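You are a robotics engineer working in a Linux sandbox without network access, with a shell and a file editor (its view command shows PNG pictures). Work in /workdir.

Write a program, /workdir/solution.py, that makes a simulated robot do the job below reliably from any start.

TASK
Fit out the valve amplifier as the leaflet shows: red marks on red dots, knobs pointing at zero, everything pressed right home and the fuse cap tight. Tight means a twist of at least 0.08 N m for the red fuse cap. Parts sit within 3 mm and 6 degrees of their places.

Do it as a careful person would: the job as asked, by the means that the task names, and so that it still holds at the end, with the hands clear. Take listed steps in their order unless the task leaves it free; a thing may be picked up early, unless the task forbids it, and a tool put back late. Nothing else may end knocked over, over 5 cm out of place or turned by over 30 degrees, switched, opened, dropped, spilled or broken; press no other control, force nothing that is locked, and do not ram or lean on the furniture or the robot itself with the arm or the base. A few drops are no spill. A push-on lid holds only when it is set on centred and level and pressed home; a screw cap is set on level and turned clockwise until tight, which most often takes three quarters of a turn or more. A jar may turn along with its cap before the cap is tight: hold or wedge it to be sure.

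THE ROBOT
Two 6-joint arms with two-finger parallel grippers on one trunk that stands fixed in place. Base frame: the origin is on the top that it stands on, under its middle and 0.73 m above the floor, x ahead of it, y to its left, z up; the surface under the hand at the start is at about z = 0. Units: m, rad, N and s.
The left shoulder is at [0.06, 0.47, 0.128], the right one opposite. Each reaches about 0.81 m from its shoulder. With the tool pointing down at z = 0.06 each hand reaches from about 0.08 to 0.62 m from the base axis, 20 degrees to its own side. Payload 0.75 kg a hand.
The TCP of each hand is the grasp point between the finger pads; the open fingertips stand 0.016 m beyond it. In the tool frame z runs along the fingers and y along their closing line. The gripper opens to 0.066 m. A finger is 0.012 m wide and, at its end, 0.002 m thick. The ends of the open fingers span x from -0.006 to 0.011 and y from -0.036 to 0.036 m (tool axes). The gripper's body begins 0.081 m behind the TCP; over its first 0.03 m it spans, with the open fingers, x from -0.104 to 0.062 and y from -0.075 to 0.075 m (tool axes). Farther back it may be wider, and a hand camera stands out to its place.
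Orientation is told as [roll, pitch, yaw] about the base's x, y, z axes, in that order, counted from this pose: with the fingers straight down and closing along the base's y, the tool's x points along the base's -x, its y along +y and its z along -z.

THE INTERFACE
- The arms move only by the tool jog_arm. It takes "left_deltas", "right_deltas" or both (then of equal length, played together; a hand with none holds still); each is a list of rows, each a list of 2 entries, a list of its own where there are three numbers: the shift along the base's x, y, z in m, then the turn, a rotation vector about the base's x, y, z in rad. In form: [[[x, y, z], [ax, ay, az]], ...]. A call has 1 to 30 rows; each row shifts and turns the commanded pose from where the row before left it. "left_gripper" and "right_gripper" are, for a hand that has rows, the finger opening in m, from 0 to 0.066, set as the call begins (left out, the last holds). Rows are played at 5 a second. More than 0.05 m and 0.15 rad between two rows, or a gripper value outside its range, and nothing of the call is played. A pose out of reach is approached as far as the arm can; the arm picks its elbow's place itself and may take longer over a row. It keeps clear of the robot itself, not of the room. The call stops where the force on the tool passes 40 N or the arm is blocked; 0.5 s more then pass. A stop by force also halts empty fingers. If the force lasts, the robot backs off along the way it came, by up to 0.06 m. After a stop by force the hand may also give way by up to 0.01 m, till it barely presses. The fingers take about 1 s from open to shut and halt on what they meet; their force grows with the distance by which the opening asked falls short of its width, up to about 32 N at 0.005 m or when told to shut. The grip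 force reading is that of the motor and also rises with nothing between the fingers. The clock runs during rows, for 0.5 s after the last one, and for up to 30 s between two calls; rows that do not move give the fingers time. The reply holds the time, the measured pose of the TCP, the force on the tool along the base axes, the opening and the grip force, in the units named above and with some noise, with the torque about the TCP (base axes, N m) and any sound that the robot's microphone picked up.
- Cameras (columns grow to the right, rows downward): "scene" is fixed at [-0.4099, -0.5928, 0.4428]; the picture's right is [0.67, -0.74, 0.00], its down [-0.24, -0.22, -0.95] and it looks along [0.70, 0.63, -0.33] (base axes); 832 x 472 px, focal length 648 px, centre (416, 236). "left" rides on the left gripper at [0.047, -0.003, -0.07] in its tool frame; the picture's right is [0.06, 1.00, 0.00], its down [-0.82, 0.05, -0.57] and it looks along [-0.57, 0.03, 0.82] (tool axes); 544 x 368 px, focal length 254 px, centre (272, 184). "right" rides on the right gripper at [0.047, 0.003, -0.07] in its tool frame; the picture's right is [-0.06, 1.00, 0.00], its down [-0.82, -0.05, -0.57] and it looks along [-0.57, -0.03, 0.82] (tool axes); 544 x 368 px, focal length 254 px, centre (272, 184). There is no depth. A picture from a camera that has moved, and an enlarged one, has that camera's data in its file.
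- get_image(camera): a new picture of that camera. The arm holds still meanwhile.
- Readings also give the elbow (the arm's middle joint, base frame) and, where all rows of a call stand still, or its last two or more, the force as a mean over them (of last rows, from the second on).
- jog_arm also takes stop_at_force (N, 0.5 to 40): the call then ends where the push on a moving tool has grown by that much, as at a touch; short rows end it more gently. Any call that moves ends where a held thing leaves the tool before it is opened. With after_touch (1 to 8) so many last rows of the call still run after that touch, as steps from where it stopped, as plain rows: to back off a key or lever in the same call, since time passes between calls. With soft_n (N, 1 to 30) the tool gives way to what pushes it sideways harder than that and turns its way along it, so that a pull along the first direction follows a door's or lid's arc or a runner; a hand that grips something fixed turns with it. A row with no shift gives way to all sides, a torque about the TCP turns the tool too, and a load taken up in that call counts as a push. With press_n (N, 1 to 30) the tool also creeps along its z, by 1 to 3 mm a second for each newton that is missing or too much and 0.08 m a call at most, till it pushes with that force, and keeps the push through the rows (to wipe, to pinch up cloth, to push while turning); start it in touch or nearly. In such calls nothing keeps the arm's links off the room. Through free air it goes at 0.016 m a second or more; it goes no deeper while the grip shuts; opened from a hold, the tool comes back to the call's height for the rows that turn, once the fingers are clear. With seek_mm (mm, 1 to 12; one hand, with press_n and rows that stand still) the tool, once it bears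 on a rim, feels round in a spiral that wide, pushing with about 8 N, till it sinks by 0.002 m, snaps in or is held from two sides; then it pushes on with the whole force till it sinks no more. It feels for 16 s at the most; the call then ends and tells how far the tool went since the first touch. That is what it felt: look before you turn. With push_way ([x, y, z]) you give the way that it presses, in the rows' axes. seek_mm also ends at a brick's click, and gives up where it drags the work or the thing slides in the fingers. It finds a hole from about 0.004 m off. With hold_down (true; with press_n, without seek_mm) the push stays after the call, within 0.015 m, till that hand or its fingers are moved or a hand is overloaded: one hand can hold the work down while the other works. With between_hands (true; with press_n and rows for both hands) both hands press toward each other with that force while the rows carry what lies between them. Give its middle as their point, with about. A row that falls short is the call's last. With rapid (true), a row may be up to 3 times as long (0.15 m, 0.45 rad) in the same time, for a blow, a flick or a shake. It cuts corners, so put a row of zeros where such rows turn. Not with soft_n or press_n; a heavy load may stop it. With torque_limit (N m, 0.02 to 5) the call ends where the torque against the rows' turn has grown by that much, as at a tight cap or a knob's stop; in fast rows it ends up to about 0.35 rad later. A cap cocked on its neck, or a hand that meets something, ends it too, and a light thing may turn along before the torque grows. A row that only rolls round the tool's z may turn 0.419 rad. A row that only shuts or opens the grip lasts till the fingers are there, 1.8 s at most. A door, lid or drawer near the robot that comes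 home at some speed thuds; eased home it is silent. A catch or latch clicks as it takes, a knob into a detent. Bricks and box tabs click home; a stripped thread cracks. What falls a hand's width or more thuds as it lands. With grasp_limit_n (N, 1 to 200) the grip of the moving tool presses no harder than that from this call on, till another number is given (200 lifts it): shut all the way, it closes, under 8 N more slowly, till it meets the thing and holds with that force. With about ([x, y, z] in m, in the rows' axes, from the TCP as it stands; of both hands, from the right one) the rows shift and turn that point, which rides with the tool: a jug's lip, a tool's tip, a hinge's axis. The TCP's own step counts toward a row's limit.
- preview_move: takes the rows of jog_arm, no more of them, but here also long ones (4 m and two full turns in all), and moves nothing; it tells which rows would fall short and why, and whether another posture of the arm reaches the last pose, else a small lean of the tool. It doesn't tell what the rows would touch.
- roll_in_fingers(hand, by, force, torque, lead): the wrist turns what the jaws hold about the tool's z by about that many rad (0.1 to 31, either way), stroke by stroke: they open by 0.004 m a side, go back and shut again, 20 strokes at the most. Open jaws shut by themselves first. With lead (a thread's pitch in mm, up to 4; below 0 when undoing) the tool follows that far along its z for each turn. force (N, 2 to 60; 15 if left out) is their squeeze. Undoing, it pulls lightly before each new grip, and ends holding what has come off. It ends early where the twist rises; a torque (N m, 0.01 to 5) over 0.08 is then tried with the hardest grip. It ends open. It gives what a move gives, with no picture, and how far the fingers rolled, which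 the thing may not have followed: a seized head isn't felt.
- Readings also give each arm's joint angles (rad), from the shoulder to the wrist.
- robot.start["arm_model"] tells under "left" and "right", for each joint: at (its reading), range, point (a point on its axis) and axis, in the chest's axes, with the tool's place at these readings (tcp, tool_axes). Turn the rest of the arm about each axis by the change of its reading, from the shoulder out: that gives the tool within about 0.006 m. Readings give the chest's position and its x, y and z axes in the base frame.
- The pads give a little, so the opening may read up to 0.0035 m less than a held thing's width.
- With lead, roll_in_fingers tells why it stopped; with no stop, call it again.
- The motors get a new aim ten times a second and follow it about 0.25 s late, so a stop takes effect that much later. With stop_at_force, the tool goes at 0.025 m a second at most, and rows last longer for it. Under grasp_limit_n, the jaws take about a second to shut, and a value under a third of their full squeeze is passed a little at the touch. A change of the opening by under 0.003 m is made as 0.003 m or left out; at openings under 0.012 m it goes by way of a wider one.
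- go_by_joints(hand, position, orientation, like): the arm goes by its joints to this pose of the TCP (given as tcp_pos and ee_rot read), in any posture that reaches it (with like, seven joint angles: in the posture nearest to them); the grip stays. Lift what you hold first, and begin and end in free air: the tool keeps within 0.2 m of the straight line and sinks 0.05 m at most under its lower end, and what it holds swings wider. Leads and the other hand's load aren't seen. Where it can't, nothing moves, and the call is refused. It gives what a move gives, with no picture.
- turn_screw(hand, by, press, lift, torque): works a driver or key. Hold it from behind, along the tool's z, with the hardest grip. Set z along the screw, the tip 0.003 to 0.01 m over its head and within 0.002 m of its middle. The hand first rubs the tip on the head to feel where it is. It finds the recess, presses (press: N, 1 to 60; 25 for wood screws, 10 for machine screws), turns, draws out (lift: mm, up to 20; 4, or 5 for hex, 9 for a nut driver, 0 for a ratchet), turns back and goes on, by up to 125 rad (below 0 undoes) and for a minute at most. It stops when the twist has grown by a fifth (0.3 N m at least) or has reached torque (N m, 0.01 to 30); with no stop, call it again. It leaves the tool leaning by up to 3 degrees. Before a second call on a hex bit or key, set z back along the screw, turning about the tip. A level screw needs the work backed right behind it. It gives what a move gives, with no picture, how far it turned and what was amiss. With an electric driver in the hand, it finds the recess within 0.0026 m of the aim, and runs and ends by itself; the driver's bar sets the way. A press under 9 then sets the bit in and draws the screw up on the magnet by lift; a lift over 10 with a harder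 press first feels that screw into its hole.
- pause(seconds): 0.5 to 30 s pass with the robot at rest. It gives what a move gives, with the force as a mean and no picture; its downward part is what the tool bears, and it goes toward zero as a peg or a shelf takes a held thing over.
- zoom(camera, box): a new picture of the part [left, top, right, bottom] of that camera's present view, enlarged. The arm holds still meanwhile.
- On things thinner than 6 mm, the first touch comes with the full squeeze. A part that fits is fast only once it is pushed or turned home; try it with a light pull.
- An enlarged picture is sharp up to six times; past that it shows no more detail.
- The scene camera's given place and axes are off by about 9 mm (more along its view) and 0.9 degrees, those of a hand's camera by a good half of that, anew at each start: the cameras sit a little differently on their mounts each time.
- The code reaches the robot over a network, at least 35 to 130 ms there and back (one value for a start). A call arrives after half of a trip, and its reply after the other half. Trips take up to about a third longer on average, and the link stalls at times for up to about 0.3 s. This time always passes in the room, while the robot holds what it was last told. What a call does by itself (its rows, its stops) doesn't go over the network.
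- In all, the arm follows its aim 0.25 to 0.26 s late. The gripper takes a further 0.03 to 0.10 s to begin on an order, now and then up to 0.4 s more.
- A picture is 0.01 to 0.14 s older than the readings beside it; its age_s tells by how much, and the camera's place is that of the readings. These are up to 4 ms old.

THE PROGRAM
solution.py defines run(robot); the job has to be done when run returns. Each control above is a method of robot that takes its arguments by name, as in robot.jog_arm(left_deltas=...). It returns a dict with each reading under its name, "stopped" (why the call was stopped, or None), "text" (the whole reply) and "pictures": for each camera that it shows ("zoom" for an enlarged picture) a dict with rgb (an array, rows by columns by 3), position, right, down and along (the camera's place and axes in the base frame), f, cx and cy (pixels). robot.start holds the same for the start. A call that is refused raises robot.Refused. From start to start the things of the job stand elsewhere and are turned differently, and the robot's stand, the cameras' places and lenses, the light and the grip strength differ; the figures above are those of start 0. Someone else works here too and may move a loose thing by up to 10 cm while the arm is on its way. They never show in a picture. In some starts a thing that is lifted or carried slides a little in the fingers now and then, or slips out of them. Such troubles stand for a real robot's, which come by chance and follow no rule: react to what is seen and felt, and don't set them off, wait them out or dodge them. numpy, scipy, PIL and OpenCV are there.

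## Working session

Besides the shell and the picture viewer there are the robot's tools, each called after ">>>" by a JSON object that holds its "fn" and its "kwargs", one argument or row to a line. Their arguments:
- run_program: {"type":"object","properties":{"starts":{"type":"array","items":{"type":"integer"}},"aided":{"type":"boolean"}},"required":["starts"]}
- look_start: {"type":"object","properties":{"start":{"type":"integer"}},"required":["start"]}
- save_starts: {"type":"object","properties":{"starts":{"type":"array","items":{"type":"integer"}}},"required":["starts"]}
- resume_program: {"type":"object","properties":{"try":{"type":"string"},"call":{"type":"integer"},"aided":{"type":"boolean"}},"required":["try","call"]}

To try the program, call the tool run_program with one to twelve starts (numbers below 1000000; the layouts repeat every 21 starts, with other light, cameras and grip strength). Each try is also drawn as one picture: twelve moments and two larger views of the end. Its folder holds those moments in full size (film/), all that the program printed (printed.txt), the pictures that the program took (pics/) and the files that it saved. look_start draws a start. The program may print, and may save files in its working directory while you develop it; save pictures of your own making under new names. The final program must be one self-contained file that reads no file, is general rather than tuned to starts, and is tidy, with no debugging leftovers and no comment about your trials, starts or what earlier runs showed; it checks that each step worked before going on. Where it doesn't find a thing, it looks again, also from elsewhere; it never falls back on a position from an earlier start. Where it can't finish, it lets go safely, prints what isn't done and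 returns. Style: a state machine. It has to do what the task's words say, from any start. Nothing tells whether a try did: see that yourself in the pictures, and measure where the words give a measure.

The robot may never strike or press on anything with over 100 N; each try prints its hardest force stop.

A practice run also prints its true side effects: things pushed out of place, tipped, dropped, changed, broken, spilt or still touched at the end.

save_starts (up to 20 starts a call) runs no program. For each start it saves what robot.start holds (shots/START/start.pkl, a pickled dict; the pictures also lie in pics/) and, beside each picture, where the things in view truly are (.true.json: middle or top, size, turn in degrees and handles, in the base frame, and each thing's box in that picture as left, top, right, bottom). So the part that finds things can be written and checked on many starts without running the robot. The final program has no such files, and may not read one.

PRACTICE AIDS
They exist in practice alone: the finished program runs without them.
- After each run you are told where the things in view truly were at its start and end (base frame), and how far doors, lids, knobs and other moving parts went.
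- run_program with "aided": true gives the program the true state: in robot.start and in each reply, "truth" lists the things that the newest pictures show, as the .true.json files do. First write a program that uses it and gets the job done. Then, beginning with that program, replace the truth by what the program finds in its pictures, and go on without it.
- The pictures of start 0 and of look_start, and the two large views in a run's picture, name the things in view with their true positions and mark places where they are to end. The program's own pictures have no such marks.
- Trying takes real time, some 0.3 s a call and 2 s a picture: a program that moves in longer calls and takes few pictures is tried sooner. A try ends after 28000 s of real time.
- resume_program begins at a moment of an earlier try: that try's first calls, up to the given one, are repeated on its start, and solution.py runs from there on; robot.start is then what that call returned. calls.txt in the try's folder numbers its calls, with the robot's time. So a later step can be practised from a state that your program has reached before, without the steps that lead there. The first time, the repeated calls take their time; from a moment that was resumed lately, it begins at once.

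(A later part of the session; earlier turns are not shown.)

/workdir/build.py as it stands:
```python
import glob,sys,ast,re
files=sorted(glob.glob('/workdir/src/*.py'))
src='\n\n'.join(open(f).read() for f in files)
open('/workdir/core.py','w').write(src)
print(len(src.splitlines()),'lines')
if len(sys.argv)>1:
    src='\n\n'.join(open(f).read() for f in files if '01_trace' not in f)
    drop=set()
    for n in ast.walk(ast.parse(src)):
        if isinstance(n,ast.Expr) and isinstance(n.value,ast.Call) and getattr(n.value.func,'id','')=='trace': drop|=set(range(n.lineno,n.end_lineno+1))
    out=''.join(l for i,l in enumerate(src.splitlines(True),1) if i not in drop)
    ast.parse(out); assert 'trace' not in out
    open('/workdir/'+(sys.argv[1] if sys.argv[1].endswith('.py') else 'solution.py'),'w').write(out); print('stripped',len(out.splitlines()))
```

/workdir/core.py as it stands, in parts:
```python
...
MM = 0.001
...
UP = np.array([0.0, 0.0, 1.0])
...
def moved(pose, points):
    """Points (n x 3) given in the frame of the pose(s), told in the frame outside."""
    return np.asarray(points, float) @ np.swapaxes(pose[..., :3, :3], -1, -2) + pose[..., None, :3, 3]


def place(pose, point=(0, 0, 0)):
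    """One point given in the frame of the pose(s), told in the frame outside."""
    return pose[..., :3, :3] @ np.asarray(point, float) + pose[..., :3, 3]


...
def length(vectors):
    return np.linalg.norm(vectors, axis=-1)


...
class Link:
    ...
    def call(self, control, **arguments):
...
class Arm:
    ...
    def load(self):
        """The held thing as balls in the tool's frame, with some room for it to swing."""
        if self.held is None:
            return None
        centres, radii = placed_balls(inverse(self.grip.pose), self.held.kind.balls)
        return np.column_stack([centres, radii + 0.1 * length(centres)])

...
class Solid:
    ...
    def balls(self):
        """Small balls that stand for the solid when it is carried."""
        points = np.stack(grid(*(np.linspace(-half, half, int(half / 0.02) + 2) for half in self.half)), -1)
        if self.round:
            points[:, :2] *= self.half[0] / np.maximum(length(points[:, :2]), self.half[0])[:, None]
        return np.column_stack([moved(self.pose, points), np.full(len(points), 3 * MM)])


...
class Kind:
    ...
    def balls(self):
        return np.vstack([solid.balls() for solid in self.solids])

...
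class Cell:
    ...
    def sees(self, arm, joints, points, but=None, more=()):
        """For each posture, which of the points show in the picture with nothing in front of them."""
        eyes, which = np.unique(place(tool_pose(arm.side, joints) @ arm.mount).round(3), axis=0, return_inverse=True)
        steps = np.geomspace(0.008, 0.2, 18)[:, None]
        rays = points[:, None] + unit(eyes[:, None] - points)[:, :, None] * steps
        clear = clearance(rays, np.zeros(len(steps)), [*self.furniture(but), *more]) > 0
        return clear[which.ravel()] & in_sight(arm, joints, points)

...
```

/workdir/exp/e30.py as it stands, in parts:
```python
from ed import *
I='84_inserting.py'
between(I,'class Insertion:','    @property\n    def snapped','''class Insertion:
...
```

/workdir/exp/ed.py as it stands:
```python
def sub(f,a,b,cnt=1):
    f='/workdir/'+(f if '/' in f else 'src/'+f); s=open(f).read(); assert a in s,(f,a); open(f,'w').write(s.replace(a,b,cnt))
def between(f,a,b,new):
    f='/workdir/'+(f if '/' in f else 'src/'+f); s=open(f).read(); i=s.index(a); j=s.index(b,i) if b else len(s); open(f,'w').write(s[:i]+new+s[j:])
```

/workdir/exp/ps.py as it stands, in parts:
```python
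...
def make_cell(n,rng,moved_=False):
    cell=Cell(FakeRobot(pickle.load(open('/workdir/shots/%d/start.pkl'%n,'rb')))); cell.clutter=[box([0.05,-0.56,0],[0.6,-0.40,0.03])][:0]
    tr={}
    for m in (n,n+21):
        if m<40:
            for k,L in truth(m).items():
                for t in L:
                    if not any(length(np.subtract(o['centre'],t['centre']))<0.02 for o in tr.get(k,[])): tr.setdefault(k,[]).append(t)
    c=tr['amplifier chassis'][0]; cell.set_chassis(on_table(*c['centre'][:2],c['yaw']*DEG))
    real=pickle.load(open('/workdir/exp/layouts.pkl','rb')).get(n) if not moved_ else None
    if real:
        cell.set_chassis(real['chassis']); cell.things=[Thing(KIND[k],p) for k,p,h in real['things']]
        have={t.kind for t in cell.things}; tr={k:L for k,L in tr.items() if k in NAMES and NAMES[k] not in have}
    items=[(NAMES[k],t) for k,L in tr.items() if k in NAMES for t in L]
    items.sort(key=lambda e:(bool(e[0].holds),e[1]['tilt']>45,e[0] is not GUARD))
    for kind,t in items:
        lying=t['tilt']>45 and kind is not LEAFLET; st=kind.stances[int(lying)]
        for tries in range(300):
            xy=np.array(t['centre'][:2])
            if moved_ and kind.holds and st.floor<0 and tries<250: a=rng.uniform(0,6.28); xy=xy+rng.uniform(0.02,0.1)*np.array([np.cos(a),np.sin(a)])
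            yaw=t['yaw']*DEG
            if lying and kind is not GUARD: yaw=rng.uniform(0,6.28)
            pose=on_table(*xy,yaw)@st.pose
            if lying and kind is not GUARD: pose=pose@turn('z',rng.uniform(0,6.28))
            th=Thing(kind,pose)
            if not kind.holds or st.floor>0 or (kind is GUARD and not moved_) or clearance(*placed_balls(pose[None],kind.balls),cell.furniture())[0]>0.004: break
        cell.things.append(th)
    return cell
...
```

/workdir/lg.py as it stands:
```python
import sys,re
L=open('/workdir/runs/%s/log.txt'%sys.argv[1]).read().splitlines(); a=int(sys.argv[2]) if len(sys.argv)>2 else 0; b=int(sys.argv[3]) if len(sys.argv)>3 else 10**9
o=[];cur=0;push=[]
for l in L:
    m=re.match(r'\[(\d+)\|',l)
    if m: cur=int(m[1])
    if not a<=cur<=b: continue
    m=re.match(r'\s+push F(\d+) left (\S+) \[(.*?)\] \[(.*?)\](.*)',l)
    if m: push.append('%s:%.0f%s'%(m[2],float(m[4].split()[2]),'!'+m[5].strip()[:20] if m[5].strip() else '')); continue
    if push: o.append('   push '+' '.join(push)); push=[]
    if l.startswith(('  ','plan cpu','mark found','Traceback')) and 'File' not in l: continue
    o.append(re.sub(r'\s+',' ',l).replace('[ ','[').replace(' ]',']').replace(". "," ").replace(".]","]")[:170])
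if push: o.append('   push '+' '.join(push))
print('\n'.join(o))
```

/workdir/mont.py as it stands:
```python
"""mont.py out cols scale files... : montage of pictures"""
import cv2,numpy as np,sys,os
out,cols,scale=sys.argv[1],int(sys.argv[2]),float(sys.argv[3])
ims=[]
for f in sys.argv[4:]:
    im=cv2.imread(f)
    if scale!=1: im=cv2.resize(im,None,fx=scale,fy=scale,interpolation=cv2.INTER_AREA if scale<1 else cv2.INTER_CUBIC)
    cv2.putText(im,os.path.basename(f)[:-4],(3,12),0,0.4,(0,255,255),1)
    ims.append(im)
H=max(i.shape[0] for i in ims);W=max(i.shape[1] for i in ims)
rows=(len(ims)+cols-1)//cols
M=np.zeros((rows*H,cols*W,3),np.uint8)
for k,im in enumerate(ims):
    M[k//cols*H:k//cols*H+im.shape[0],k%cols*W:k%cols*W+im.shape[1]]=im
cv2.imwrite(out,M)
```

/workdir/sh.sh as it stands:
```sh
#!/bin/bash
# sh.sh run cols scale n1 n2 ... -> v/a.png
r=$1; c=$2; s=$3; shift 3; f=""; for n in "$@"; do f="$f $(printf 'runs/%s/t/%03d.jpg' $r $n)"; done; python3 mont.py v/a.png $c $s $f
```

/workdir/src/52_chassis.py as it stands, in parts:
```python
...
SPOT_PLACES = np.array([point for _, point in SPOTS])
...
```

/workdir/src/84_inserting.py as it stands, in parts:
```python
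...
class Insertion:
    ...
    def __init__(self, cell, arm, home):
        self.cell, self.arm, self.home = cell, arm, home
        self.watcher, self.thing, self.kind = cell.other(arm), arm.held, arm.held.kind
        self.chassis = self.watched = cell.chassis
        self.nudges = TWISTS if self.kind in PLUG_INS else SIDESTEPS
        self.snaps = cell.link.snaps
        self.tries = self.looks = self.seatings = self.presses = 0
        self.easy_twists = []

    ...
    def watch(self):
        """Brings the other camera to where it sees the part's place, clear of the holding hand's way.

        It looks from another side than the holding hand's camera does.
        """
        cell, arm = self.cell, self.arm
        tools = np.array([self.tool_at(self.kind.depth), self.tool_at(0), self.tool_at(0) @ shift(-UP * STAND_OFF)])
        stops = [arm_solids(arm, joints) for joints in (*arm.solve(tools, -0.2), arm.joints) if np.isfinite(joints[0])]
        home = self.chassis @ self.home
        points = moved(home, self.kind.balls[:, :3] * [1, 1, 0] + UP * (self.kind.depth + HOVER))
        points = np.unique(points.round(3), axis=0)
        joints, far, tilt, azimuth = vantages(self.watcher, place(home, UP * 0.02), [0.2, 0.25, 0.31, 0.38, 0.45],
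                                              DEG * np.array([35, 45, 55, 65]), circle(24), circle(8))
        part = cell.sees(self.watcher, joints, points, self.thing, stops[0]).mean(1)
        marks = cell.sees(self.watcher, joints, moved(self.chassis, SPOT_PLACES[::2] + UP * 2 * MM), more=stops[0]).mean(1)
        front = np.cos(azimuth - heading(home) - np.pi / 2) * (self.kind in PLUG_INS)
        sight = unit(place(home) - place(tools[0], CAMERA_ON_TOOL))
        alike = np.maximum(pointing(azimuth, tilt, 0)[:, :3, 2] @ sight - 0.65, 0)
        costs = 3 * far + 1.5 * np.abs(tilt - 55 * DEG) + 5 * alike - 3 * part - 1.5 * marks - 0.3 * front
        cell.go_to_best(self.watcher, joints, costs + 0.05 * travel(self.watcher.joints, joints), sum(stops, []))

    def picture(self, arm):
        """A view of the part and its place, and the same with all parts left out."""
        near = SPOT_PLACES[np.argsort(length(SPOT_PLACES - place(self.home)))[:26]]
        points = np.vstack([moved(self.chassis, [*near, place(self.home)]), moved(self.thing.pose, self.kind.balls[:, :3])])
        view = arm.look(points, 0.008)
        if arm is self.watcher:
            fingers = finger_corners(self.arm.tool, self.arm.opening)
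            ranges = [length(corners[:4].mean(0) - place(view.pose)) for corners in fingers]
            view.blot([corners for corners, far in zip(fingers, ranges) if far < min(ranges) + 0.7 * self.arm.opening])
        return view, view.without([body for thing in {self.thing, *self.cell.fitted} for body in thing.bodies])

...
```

```bash
cd /workdir && ls runs/032_start65/pics | grep png | sed -n '100,112p' | tr '\n' ' '; cat > pic.py <<'E'
"""pic.py cols scale run:call[-n] ... : the program's pictures of these calls (n pictures back)"""
import sys,pickle,glob,os,subprocess
fs=[]
for a in sys.argv[3:]:
    run,c=a.split(':'); c,_,back=c.partition('-'); c=int(c); back=int(back or 1)
    calls=pickle.load(open('runs/%s/calls.pkl'%run,'rb'))
    n=sum(k[0] in('zoom','get_image') for k in calls[:c])
    P=sorted((p for p in glob.glob('runs/%s/pics/*.png'%run) if not os.path.basename(p).startswith('000')),key=lambda p:int(os.path.basename(p).split('_')[0]))
    fs+=P[n-back:n]
subprocess.run(['python3','mont.py','v/a.png',sys.argv[1],sys.argv[2],*fs])
E
python3 pic.py 4 0.62 032_start65:426-2 032_start77:1038-2 032_start78:1277-2 032_start78:1297-2 032_start82:1179-2
```

```text
401_zoom.png 402_zoom.png 407_zoom.png 410_zoom.png 414_zoom.png 420_zoom.png 423_zoom.png 424_zoom.png 442_zoom.png 445_zoom.png 451_zoom.png 457_zoom.png 460_zoom.png 
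```

View /workdir/v/a.png

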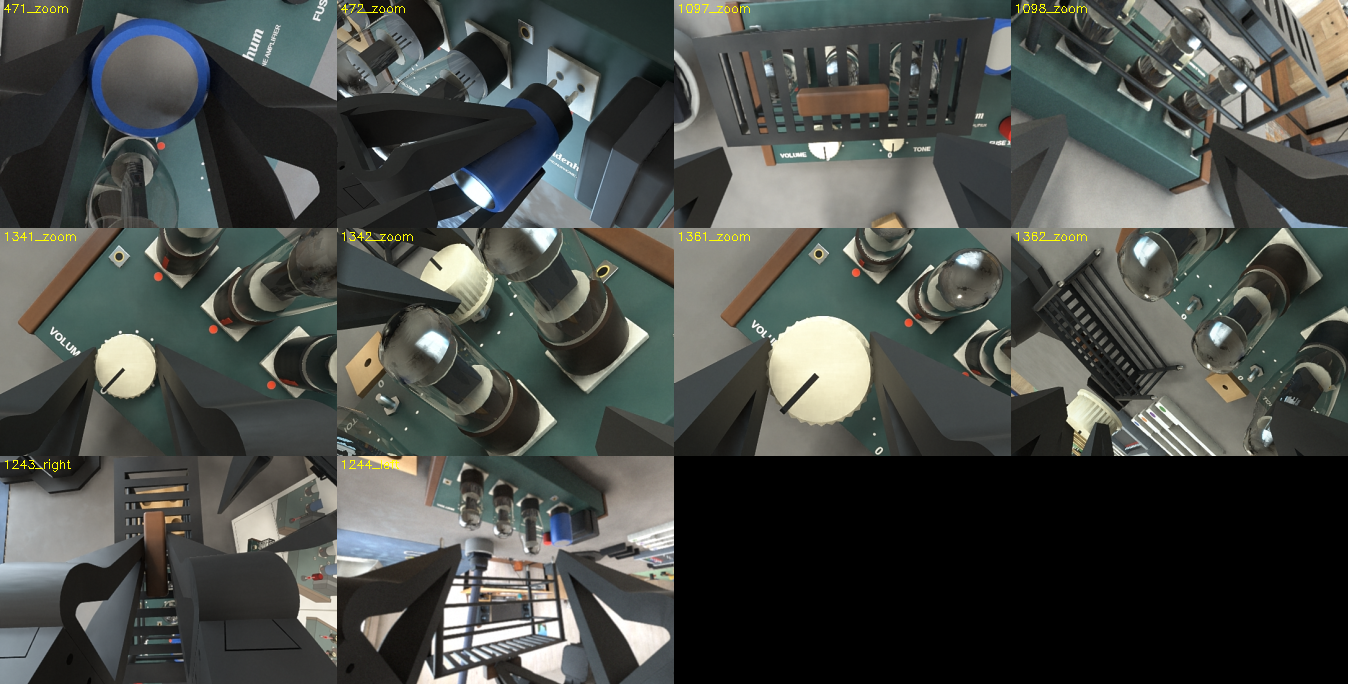

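```bash
cd /workdir && cat > /tmp/e.py <<'E'
import sys; sys.path.insert(0,'/workdir/exp')
from ed import *
sub('84_inserting.py','''        marks = cell.sees(self.watcher, joints, moved(self.chassis, SPOT_PLACES[::2] + UP * 2 * MM), more=stops[0]).mean(1)
''','''        marks = cell.sees(self.watcher, joints, moved(self.chassis, self.near_spots + UP * 2 * MM), more=stops[0]).mean(1)
''')
sub('84_inserting.py','''- 3 * part - 1.5 * marks - 0.3 * front
''','''- 3 * part - marks - 0.3 * front
        costs += 12 * np.maximum(0.4 - marks, 0)
''')
sub('84_inserting.py','''        near = SPOT_PLACES[np.argsort(length(SPOT_PLACES - place(self.home)))[:26]]
        points = np.vstack([moved(self.chassis, [*near, place(self.home)]), moved(self.thing.pose, self.kind.balls[:, :3])])
''','''        points = np.vstack([moved(self.chassis, [*self.near_spots, place(self.home)]), moved(self.thing.pose, self.kind.balls[:, :3])])
''')
sub('84_inserting.py','''        self.snaps = cell.link.snaps
''','''        self.near_spots = SPOT_PLACES[np.argsort(length(SPOT_PLACES - place(home)))[:30]]
        self.snaps = cell.link.snaps
''')
E
python3 /tmp/e.py; python3 build.py; sed -n 1,170p src/52_chassis.py; python3 lg.py 032_start82 425 470 | cut -c1-170 | head -30
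```

```text
2961 lines
# ------------------------------------------------------------------------------------------------
# The chassis. Its frame lies on the table under its middle, x along it and y toward its back.
# ------------------------------------------------------------------------------------------------

PLATE = 0.048
SOCKET_TOP = PLATE + 3 * MM
VALVE_SOCKETS = MM * np.array([[-104, 26], [-56, 26], [-4, 26]])
CAPACITOR_SOCKET = MM * np.array([56, 38])
VALVE_PINS = MM * np.array([[0, 9.75], [-8, 0], [8, 0], [0, -6.5]])
CAPACITOR_PINS = MM * np.array([[-7, 4], [7, 4], [0, -8.5]])
PINS_MIDDLE = MM * np.array([0, 1, 0])
JACKS = MM * np.array([[-130, 54], [-130, -2], [24, 54], [24, -2]])
SHAFTS = MM * np.array([[-80, -46], [-10, -46]])
FUSE_HOLDER = MM * np.array([112, -42])
CHASSIS_SOLIDS = [box([-0.152, -0.077, 0], [0.152, 0.077, PLATE + MM]), box([0.08, 0.0, 0], [0.14, 0.07, 0.096])]
# How far the chassis may seem off the table, and tilted, before and after the arms are calibrated.
UNCALIBRATED, CALIBRATED = (0.03, 0.08), (1.5 * MM, 0.005)

# Round marks on the plate: radius, half width of the patch in quarter radii, weights of R, G and B.
SPOT_KINDS = {"hole": (1.9 * MM, 7, (-1, 0, 0)), "red": (2.6 * MM, 6, (1, -1, 0)),
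              "jack": (2.2 * MM, 5, (-1, 0, 0)), "dot": (0.9 * MM, 8, (1, 0, 0)),
              "socket": (17 * MM, 6, (1, 0, 0))}
SPOTS = ([("hole", (*(socket + pin), SOCKET_TOP)) for socket in VALVE_SOCKETS for pin in VALVE_PINS]
         + [("hole", (*(CAPACITOR_SOCKET + pin), SOCKET_TOP)) for pin in CAPACITOR_PINS]
         + [("red", (x, y - 20 * MM, PLATE)) for x, y in (*VALVE_SOCKETS, CAPACITOR_SOCKET)]
         + [("jack", (x, y, PLATE + MM)) for x, y in JACKS]
         + [("dot", (x + 21 * MM * np.cos(angle), y + 21 * MM * np.sin(angle), PLATE))
            for x, y in SHAFTS for angle in DEG * (240 - 30 * np.arange(10))])
SPOT_PLACES = np.array([point for _, point in SPOTS])


def find_spot(view, channel, camera, kind, point, reach):
    """The pixel of a round mark within reach of the point, or None."""
    radius, half, _ = SPOT_KINDS[kind]
    step = radius / 4
    count = int(reach / step) + half + 1
    steps = np.arange(-count, count + 1) * step
    pixels = view.project(plane(steps, steps, 0.0) + point, camera)
    if not view.shows(pixels[count, count]):
        return None
    patch = sample(channel, pixels)
    rows, columns = np.mgrid[-half:half + 1, -half:half + 1]
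    disc = cv2.GaussianBlur(np.clip(4.5 - np.hypot(rows, columns), 0, 1).astype(np.float32), (0, 0), 1.0)
    likeness = cv2.matchTemplate(patch, disc, cv2.TM_CCOEFF_NORMED)
    contrast = cv2.matchTemplate(patch, disc, cv2.TM_CCOEFF) / (disc.var() * disc.size)
    inner = np.where(contrast > 12, likeness, 0)[1:-1, 1:-1]
    row, column = np.add(np.unravel_index(inner.argmax(), inner.shape), 1)
    if inner.max() < 0.72:
        return None
    offset = np.array([column + peak_offset(*likeness[row, column - 1:column + 2]),
                       row + peak_offset(*likeness[row - 1:row + 2, column])]) + half - count
    return view.project(point + np.append(offset * step, 0), camera)


def fit_chassis(view, chassis, points, pixels, noise, doubt):
    """Fits the chassis to the pixels; doubt is how far it may seem off the table or tilted."""
    seen_from = inverse(chassis) @ view.pose
    centre = shift(points.mean(0))

    def correction(x):
        return centre @ motion(x) @ inverse(centre)

    def misses(x):
        errors = (view.project(moved(correction(x), points), seen_from) - pixels) / noise
        errors /= (1 + (errors ** 2).sum(1, keepdims=True) / 4) ** 0.35
        pose = chassis @ correction(x)
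        return np.concatenate([errors.ravel(), [place(pose, place(centre))[2] - centre[2, 3]] / doubt[:1],
                               pose[:2, 2] / doubt[1]])

    chassis = chassis @ correction(least_squares(misses, np.zeros(6), x_scale=0.01, method="lm").x)
    return chassis, length(view.project(moved(chassis, points)) - pixels)


def find_marks(view, chassis, reach):
    """Which of the marks show within reach of their places, and their pixels."""
    channels = {kind: view.rgb @ np.float32(weights) for kind, (_, _, weights) in SPOT_KINDS.items()}
    camera = inverse(chassis) @ view.pose
    pixels = [find_spot(view, channels[kind], camera, kind, point, reach) for (kind, _), point in zip(SPOTS, SPOT_PLACES)]
    indices = np.flatnonzero([pixel is not None for pixel in pixels])
    return indices, np.reshape([pixels[index] for index in indices], (-1, 2))


def track_chassis(view, chassis, doubt, reaches=(4 * MM, 2 * MM, 1 * MM)):
    """The chassis pose near the given one that the marks show, and which marks were seen."""
    pixel_size = length(place(view.pose) - place(chassis, UP * PLATE)) / view.focal
    noise = max(0.3, 0.15 * MM / pixel_size)
    for reach in reaches:
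        indices, pixels = find_marks(view, chassis, reach)
        if len(indices) < 4:
            return chassis, indices[:0]
        chassis, errors = fit_chassis(view, chassis, SPOT_PLACES[indices], pixels,
                                      max(noise, reach / pixel_size / 5), np.array(doubt))
    return chassis, indices[errors < 3 * noise]


def glimpse_chassis(view, chassis):
    """The shift of the chassis on which a few marks agree, and the line of sight to them, if there are such.

    The small dots are easily mistaken, so it takes three of them.
    """
    indices, pixels = find_marks(view, chassis, 5 * MM)
    sights, offsets = unit(view.rays(pixels)), place(view.pose) - moved(chassis, SPOT_PLACES[indices])
    shifts = offsets - sights * (sights * offsets).sum(1, keepdims=True)
    agreeing = length(shifts[:, None] - shifts) < 1.5 * MM
    votes = agreeing @ np.array([1 if SPOTS[index][0] == "dot" else 3 for index in indices])
    if votes.max(initial=0) < 3:
        return np.zeros(3), None
    chosen = agreeing[votes.argmax()]
    return shifts[chosen].mean(0), sights[chosen].mean(0)


def chassis_pattern(cell):
    """How green, and how white, the chassis looks from above."""
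    points = plane(np.arange(-0.165, 0.165, cell), np.arange(-0.09, 0.09, cell), 0.0)[..., :2]

    def patch(middle, half):
        return (np.abs(points - middle) < half).all(-1)

    white = np.any([patch(socket, 17 * MM) for socket in (*VALVE_SOCKETS, CAPACITOR_SOCKET)], 0)
    green = patch([0, 0], [0.14, 0.075]) & ~white & ~patch([0.11, 0.035], [0.028, 0.035])
    return np.float32(np.stack([green, white], -1)), points[0, 0]


def guess_chassis(view, scales):
    """Rough chassis poses, the likeliest first."""
    cell = 4 * MM
    pattern, corner = chassis_pattern(cell)
    smooth = cv2.GaussianBlur(view.rgb, (0, 0), max(0.5, view.focal * cell / view.pose[2, 3] / 2))
    red, green, blue = np.moveaxis(smooth + 8, -1, 0)
    greenness = np.clip((np.minimum(green, blue) / red - 1.1) / 0.25, 0, 1)
    whiteness = np.clip(smooth.min(-1) / np.median(smooth[view.free > 0]) - 1.2, 0, 0.8)
    looks = np.float32(np.stack([greenness, whiteness], -1) * view.free[..., None])
    cells = np.arange(-100, 100)
    guesses = []
    for yaw, scale in itertools.product(circle(90), scales):
        frame = on_table(0.36, 0, yaw, PLATE)
        points = moved(frame, plane(cells * cell * scale, cells * cell * scale, 0.0))
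        _, score, _, at = cv2.minMaxLoc(cv2.matchTemplate(sample(looks, view.project(points)), pattern,
                                                          cv2.TM_CCOEFF_NORMED))
        guesses.append((score, yaw, scale, place(frame, [*(((cells[0] + np.array(at)) * cell - corner) * scale), 0])))
    chosen = []
    for score, yaw, scale, middle in sorted(guesses, key=lambda guess: -guess[0])[:40]:
        if all(abs(wrapped(yaw - heading(other))) > 7 * DEG for other in chosen):
            middle = place(view.pose) + (middle - place(view.pose)) / scale
            chosen.append(shift(middle - UP * PLATE) @ turn("z", yaw))
    return chosen[:3] + [chosen[0] @ turn("z", np.pi)]


def onto_sockets(view, chassis, doubt):
    """Draws a rough pose onto the white sockets, as far as they are still bare."""
    red = cv2.GaussianBlur(view.rgb[..., 0], (0, 0), 3 * MM * view.focal / length(place(view.pose) - place(chassis)))
    points = np.array([[x, y, SOCKET_TOP] for x, y in (*VALVE_SOCKETS, CAPACITOR_SOCKET)])
    found = [(point, find_spot(view, red, inverse(chassis) @ view.pose, "socket", point, 14 * MM)) for point in points]
    found = [(point, pixel) for point, pixel in found if pixel is not None]
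    if len(found) < 3:
        return chassis
    return fit_chassis(view, chassis, *map(np.array, zip(*found)), 1.5, np.array(doubt))[0]


def search_chassis(view, doubt, expected=None):
    """The chassis where it is expected or anywhere in the picture: its pose and the marks that were seen."""
    reaches = 5 * MM, 5 * MM, 3 * MM, 2 * MM, MM
    best = (None, []) if expected is None else track_chassis(view, expected, doubt, reaches)
    if len(best[1]) < 24:
        for guess in guess_chassis(view, (1.0,) if doubt is CALIBRATED else (0.92, 1.0, 1.08)):
            found = track_chassis(view, onto_sockets(view, guess, doubt), doubt, reaches)
            best = max(best, found, key=lambda entry: len(entry[1]))
            if len(best[1]) >= 24:
                break
    return best
[427|643] mark [87] capacitor 0.28 d [0.8 -0.2 1.6 -5.9 -0 97.4] mark 0.00 0
[427|643] == TAKE capacitor cpu 82
[427|643] grip left cost 6.34 h33 w34 tilt 52 eye [-33 95 41]
[430|648] last look [88] capacitor 0.34 d [1.6 -2 -1.5 -1.8 -1.2 -0] 
[435|657] closed 32.6 gap 54 F 32.7 miss [2.2 -0.8 0.7 0 0.2 0.1]
[438|660] swung [89] capacitor 0.26 d [0.1 4.1 -1.1 3.7 0.8 1.5] (stayed 0.24)
[438|660] held [90] capacitor 0.25 d [-0.1 0.6 -0.8 0.1 0.1 4.3] (slid 0.21 kept 0.25)
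[438|660] == CARRY capacitor cpu 84
[438|660] place cost=inf index=4.005
[438|660] == SET_DOWN capacitor cpu 84
[443|673] swung [91] capacitor 0.14 d [-0.2 2.6 9.5 38.6 10.6 1.3] (stayed 0.23)
[443|673] held [92] capacitor 0.22 d [-0.9 -0.3 -4.4 -0 0.1 1.2] (slid 0.22 kept 0.02)
[444|673] block [93] valve block 0.44 d [1.2 2.4 -0.2 0.1 -0.1 0.1] 
[446|678] above rest [0.1 -0.2 21.3 0.1 -0 0.3]
   push 23.8:1 22.1:2 20.5:1 18.5:2 16.0:2 13.7:1 12.2:1 9.9:2 7.7:2 6.1:2 3.8:2 1.8:1 0.2:2
[461|695] SETBACK SET_DOWN Missing the valve block has to be looked for | set_down:2837 set_down:2335
[461|695] == RECOVER capacitor cpu 85
[461|695] == FIND_CHASSIS capacitor cpu 85
[468|708] chassis right 31 [297.7 31.9 -1.2 0.1 -0.2 -92.5] ([0.299, 0.033, 0.048], -93.0)
[468|708] == CHOOSE capacitor cpu 85
[468|708] == SURVEY capacitor cpu 85
```

```bash
cd /workdir && python3 lg.py 032_start82 395 428 | cut -c1-170 | head -24; python3 lg.py 032_start82 468 730 | grep -v "== \|push" | cut -c1-150 | head -40; ./sh.sh 032_start82 4 0.62 81 82 83 84 85 86 87 88 89 90 92 93
```

```text
[397|600] locate [78] valve block 0.67 d [-0.5 -0.4 0.3 0 0 -0.1] 
[400|602] locate [79] capacitor 0.60 d [-0.4 1.4 -0 0.3 0.4 -90] 
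[400|602] mark [80] capacitor 0.55 d [0.3 1.6 -0.2 0.3 -0.7 99.1] mark 0.35 24
[400|602] == TAKE capacitor cpu 79
[400|602] grip right cost 5.94 h46 w34 tilt 45 eye [93 -9 75]
[405|611] MOVED blue can capacitor [0.441, 0.09, 0.017] -180.0 90 -> [0.431, 0.144, 0.017] 6.0 90
[405|611] last look [81] capacitor 0.03 d [0.5 1.8 0.2 2.3 -0.4 -0] 
[405|611] SETBACK TAKE Setback the capacitor does not show before the fingers | take:2822 take:2237 last_look:2227
[405|611] == RECOVER capacitor cpu 81
[406|614] == FIND_CHASSIS capacitor cpu 81
[412|624] chassis left 31 [297.1 33.5 -0.2 -0 -0 -92.3] ([0.299, 0.033, 0.048], -93.0)
[412|624] == CHOOSE capacitor cpu 81
[412|624] == LOCATE capacitor cpu 81
[415|627] locate [82] valve block 0.68 d [0.9 0.5 -0 0.2 0.4 -0.1] 
[418|629] locate [83] capacitor 0.50 d [1 3.3 20 -133.7 -114 -6.6] 
[418|629] mark [84] capacitor 0.42 d [-0 0.2 -0 0.2 0 28.7] mark 0.00 0
[421|636] mark [85] capacitor 0.28 d [-4.4 -4.6 -3.9 -0.9 0.5 -72.4] mark 0.00 0
[424|641] mark [86] capacitor 0.31 d [1.4 -1.4 0.4 -5.6 0.7 96.2] mark 0.00 0
[427|643] mark [87] capacitor 0.28 d [0.8 -0.2 1.6 -5.9 -0 97.4] mark 0.00 0
[427|643] == TAKE capacitor cpu 82
[427|643] grip left cost 6.34 h33 w34 tilt 52 eye [-33 95 41]
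[468|708] chassis right 31 [297.7 31.9 -1.2 0.1 -0.2 -92.5] ([0.299, 0.033, 0.048], -93.0)
[507|768] survey 94 104 capacitor 26; leaflet 2; guard 2; valve block 6; fuse block 1; fuse cap 3; large knob 7; small knob 4; fuse 2 clutter 13
[507|768] place cost=inf index=inf
[513|783] swung [105] capacitor 0.17 d [2.3 -3.2 5.6 29.7 6.2 3.2] (stayed 0.27)
[513|783] held [106] capacitor 0.29 d [-1 0.3 -4.4 1.5 0.2 0.4] (slid 0.29 kept 0.05)
[514|783] block [107] valve block 0.54 d [-4 5.4 -2.1 -0.7 -0.5 -0.2] 
[519|795] above rest [1.8 -0.4 22.2 -0.2 -0.1 0.1]
[534|813] SETBACK SET_DOWN Missing the valve block has to be looked for | set_down:2837 set_down:2335
[540|824] chassis right 30 [298.5 33.2 -0.1 0.2 -0 -92.6] ([0.299, 0.033, 0.048], -93.0)
[579|884] survey 108 118 capacitor 25; leaflet 3; guard 2; valve block 5; fuse block 2; fuse cap 5; large knob 6; small knob 4; fuse 2 clutter 10
[579|884] place cost=inf index=inf
[585|896] swung [119] capacitor 0.15 d [-1.9 6.1 14.6 47 11.9 1.8] (stayed 0.21)
[585|896] held [120] capacitor 0.21 d [-1.6 1.9 -4.1 11 3.4 0.6] (slid 0.21 kept 0.10)
[586|896] block [121] valve block 0.43 d [1.3 4.3 -0.5 0.1 -0 -0.3] 
[591|908] above rest [-0.4 -0.1 21.2 -0.1 0.2 0.2]
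[603|922] SETBACK SET_DOWN Missing the valve block has to be looked for | set_down:2837 set_down:2335
[609|933] chassis right 30 [297.8 31.5 -0.8 0 -0.2 -92.5] ([0.299, 0.033, 0.048], -93.0)
[645|987] survey 122 131 capacitor 25; leaflet 2; guard 1; valve block 3; fuse block 1; fuse cap 3; large knob 5; small knob 3; fuse 2 clutter 15
[645|987] place cost=inf index=inf
[651|1008] swung [132] capacitor 0.23 d [-2 6.4 -4.1 17.8 4.5 -7.5] (stayed 0.08)
[651|1008] held [133] capacitor 0.23 d [-2 6.4 -4.1 17.8 4.5 -7.5] (slid 0.09 kept 0.09)
[656|1020] above rest [0.2 3.2 1.2 -0.2 0.2 0.4]
[666|1033] locate [134] valve block 0.67 d [-2.3 -0.4 0.5 0.4 -0.1 0.1] 
[669|1036] locate [135] capacitor 0.66 d [0.2 -0.2 70.5 23.4 -178.2 0.8] 
[669|1036] mark [136] capacitor 0.60 d [0.3 0.2 -0 0.4 -0.4 -39.4] mark 0.00 0
[672|1040] mark [137] capacitor 0.47 d [-0.2 1.4 0.2 3.2 1.5 99.4] mark 0.01 2
[675|1041] mark [138] capacitor 0.48 d [-0.6 1.6 -0 3.4 1.6 99] mark 0.01 2
[678|1046] mark [139] capacitor 0.45 d [0.3 -0.1 -1.4 -0.3 -1.1 73.8] mark 0.45 24
[678|1046] grip left cost 5.15 h33 w34 tilt 52 eye [91 31 37]
[681|1051] last look [140] capacitor 0.48 d [0.5 -0 -0.1 0.7 1.1 0] 
[685|1058] closed 32.2 gap 58 F 33.1 miss [0.2 -0.1 1 -0.3 0.1 -0]
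[688|1061] swung [141] capacitor 0.48 d [0.2 0.6 -0.5 0.5 -0.9 5.3] (stayed 0.49)
[688|1061] held [142] capacitor 0.47 d [0.2 0.5 -0.4 0.3 -0.5 5.2] (slid 0.48 kept 0.47)
[688|1061] place cost=inf index=3.919
[691|1066] held [143] capacitor 0.55 d [0.1 -0.1 -0 -0 -0.5 0.1] (slid 0.56 kept 0.55)
[692|1066] block [144] valve block 0.34 d [-0 1.9 -0.2 0.1 -0 0.7] 
[697|1078] above rest [-0.3 2.2 20.3 0.2 0.1 -0.2]
[706|1100] SEEK moved [10.6 -3 -2.1] [-0.9 -0.6 0.8]
[713|1109] MOVED beech valve block [0.305, 0.27, 0.011] -90.0 0 -> [0.32, 0.265, 0.011] -88.0 0
[713|1109] locate [145] capacitor 0.61 d [1 0.4 0.8 0.5 -0.1 -75.7] 
```

View /workdir/v/a.png

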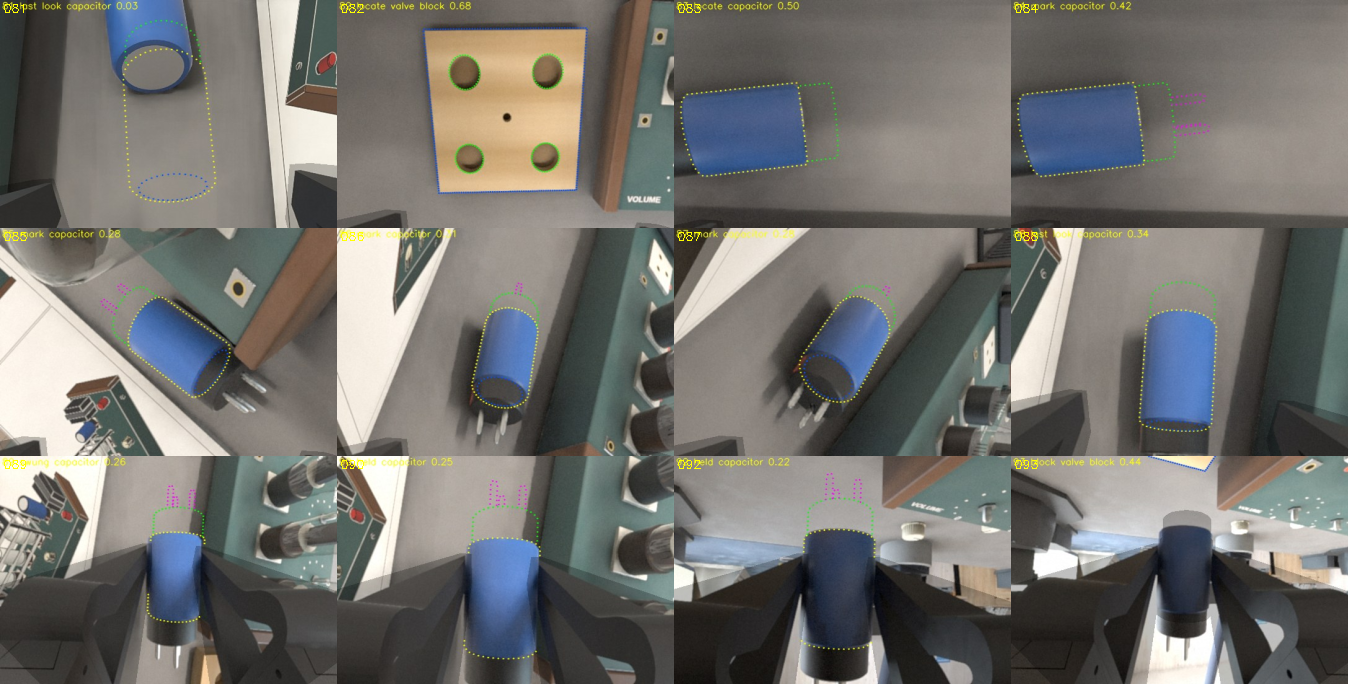

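```bash
cd /workdir && wc -l src/*.py
```

```text
    39 src/00_head.py
     2 src/01_trace.py
   122 src/10_geometry.py
    59 src/20_kinematics.py
   307 src/30_arm.py
   171 src/40_space.py
    98 src/50_view.py
   170 src/52_chassis.py
   106 src/54_shapes.py
   150 src/56_fitting.py
   218 src/58_things.py
    60 src/60_looking.py
   104 src/62_examining.py
   145 src/64_finding.py
   199 src/70_cell.py
   166 src/74_planning.py
   202 src/80_handling.py
   256 src/84_inserting.py
    99 src/86_screwing.py
   250 src/90_job.py
  2923 total
```

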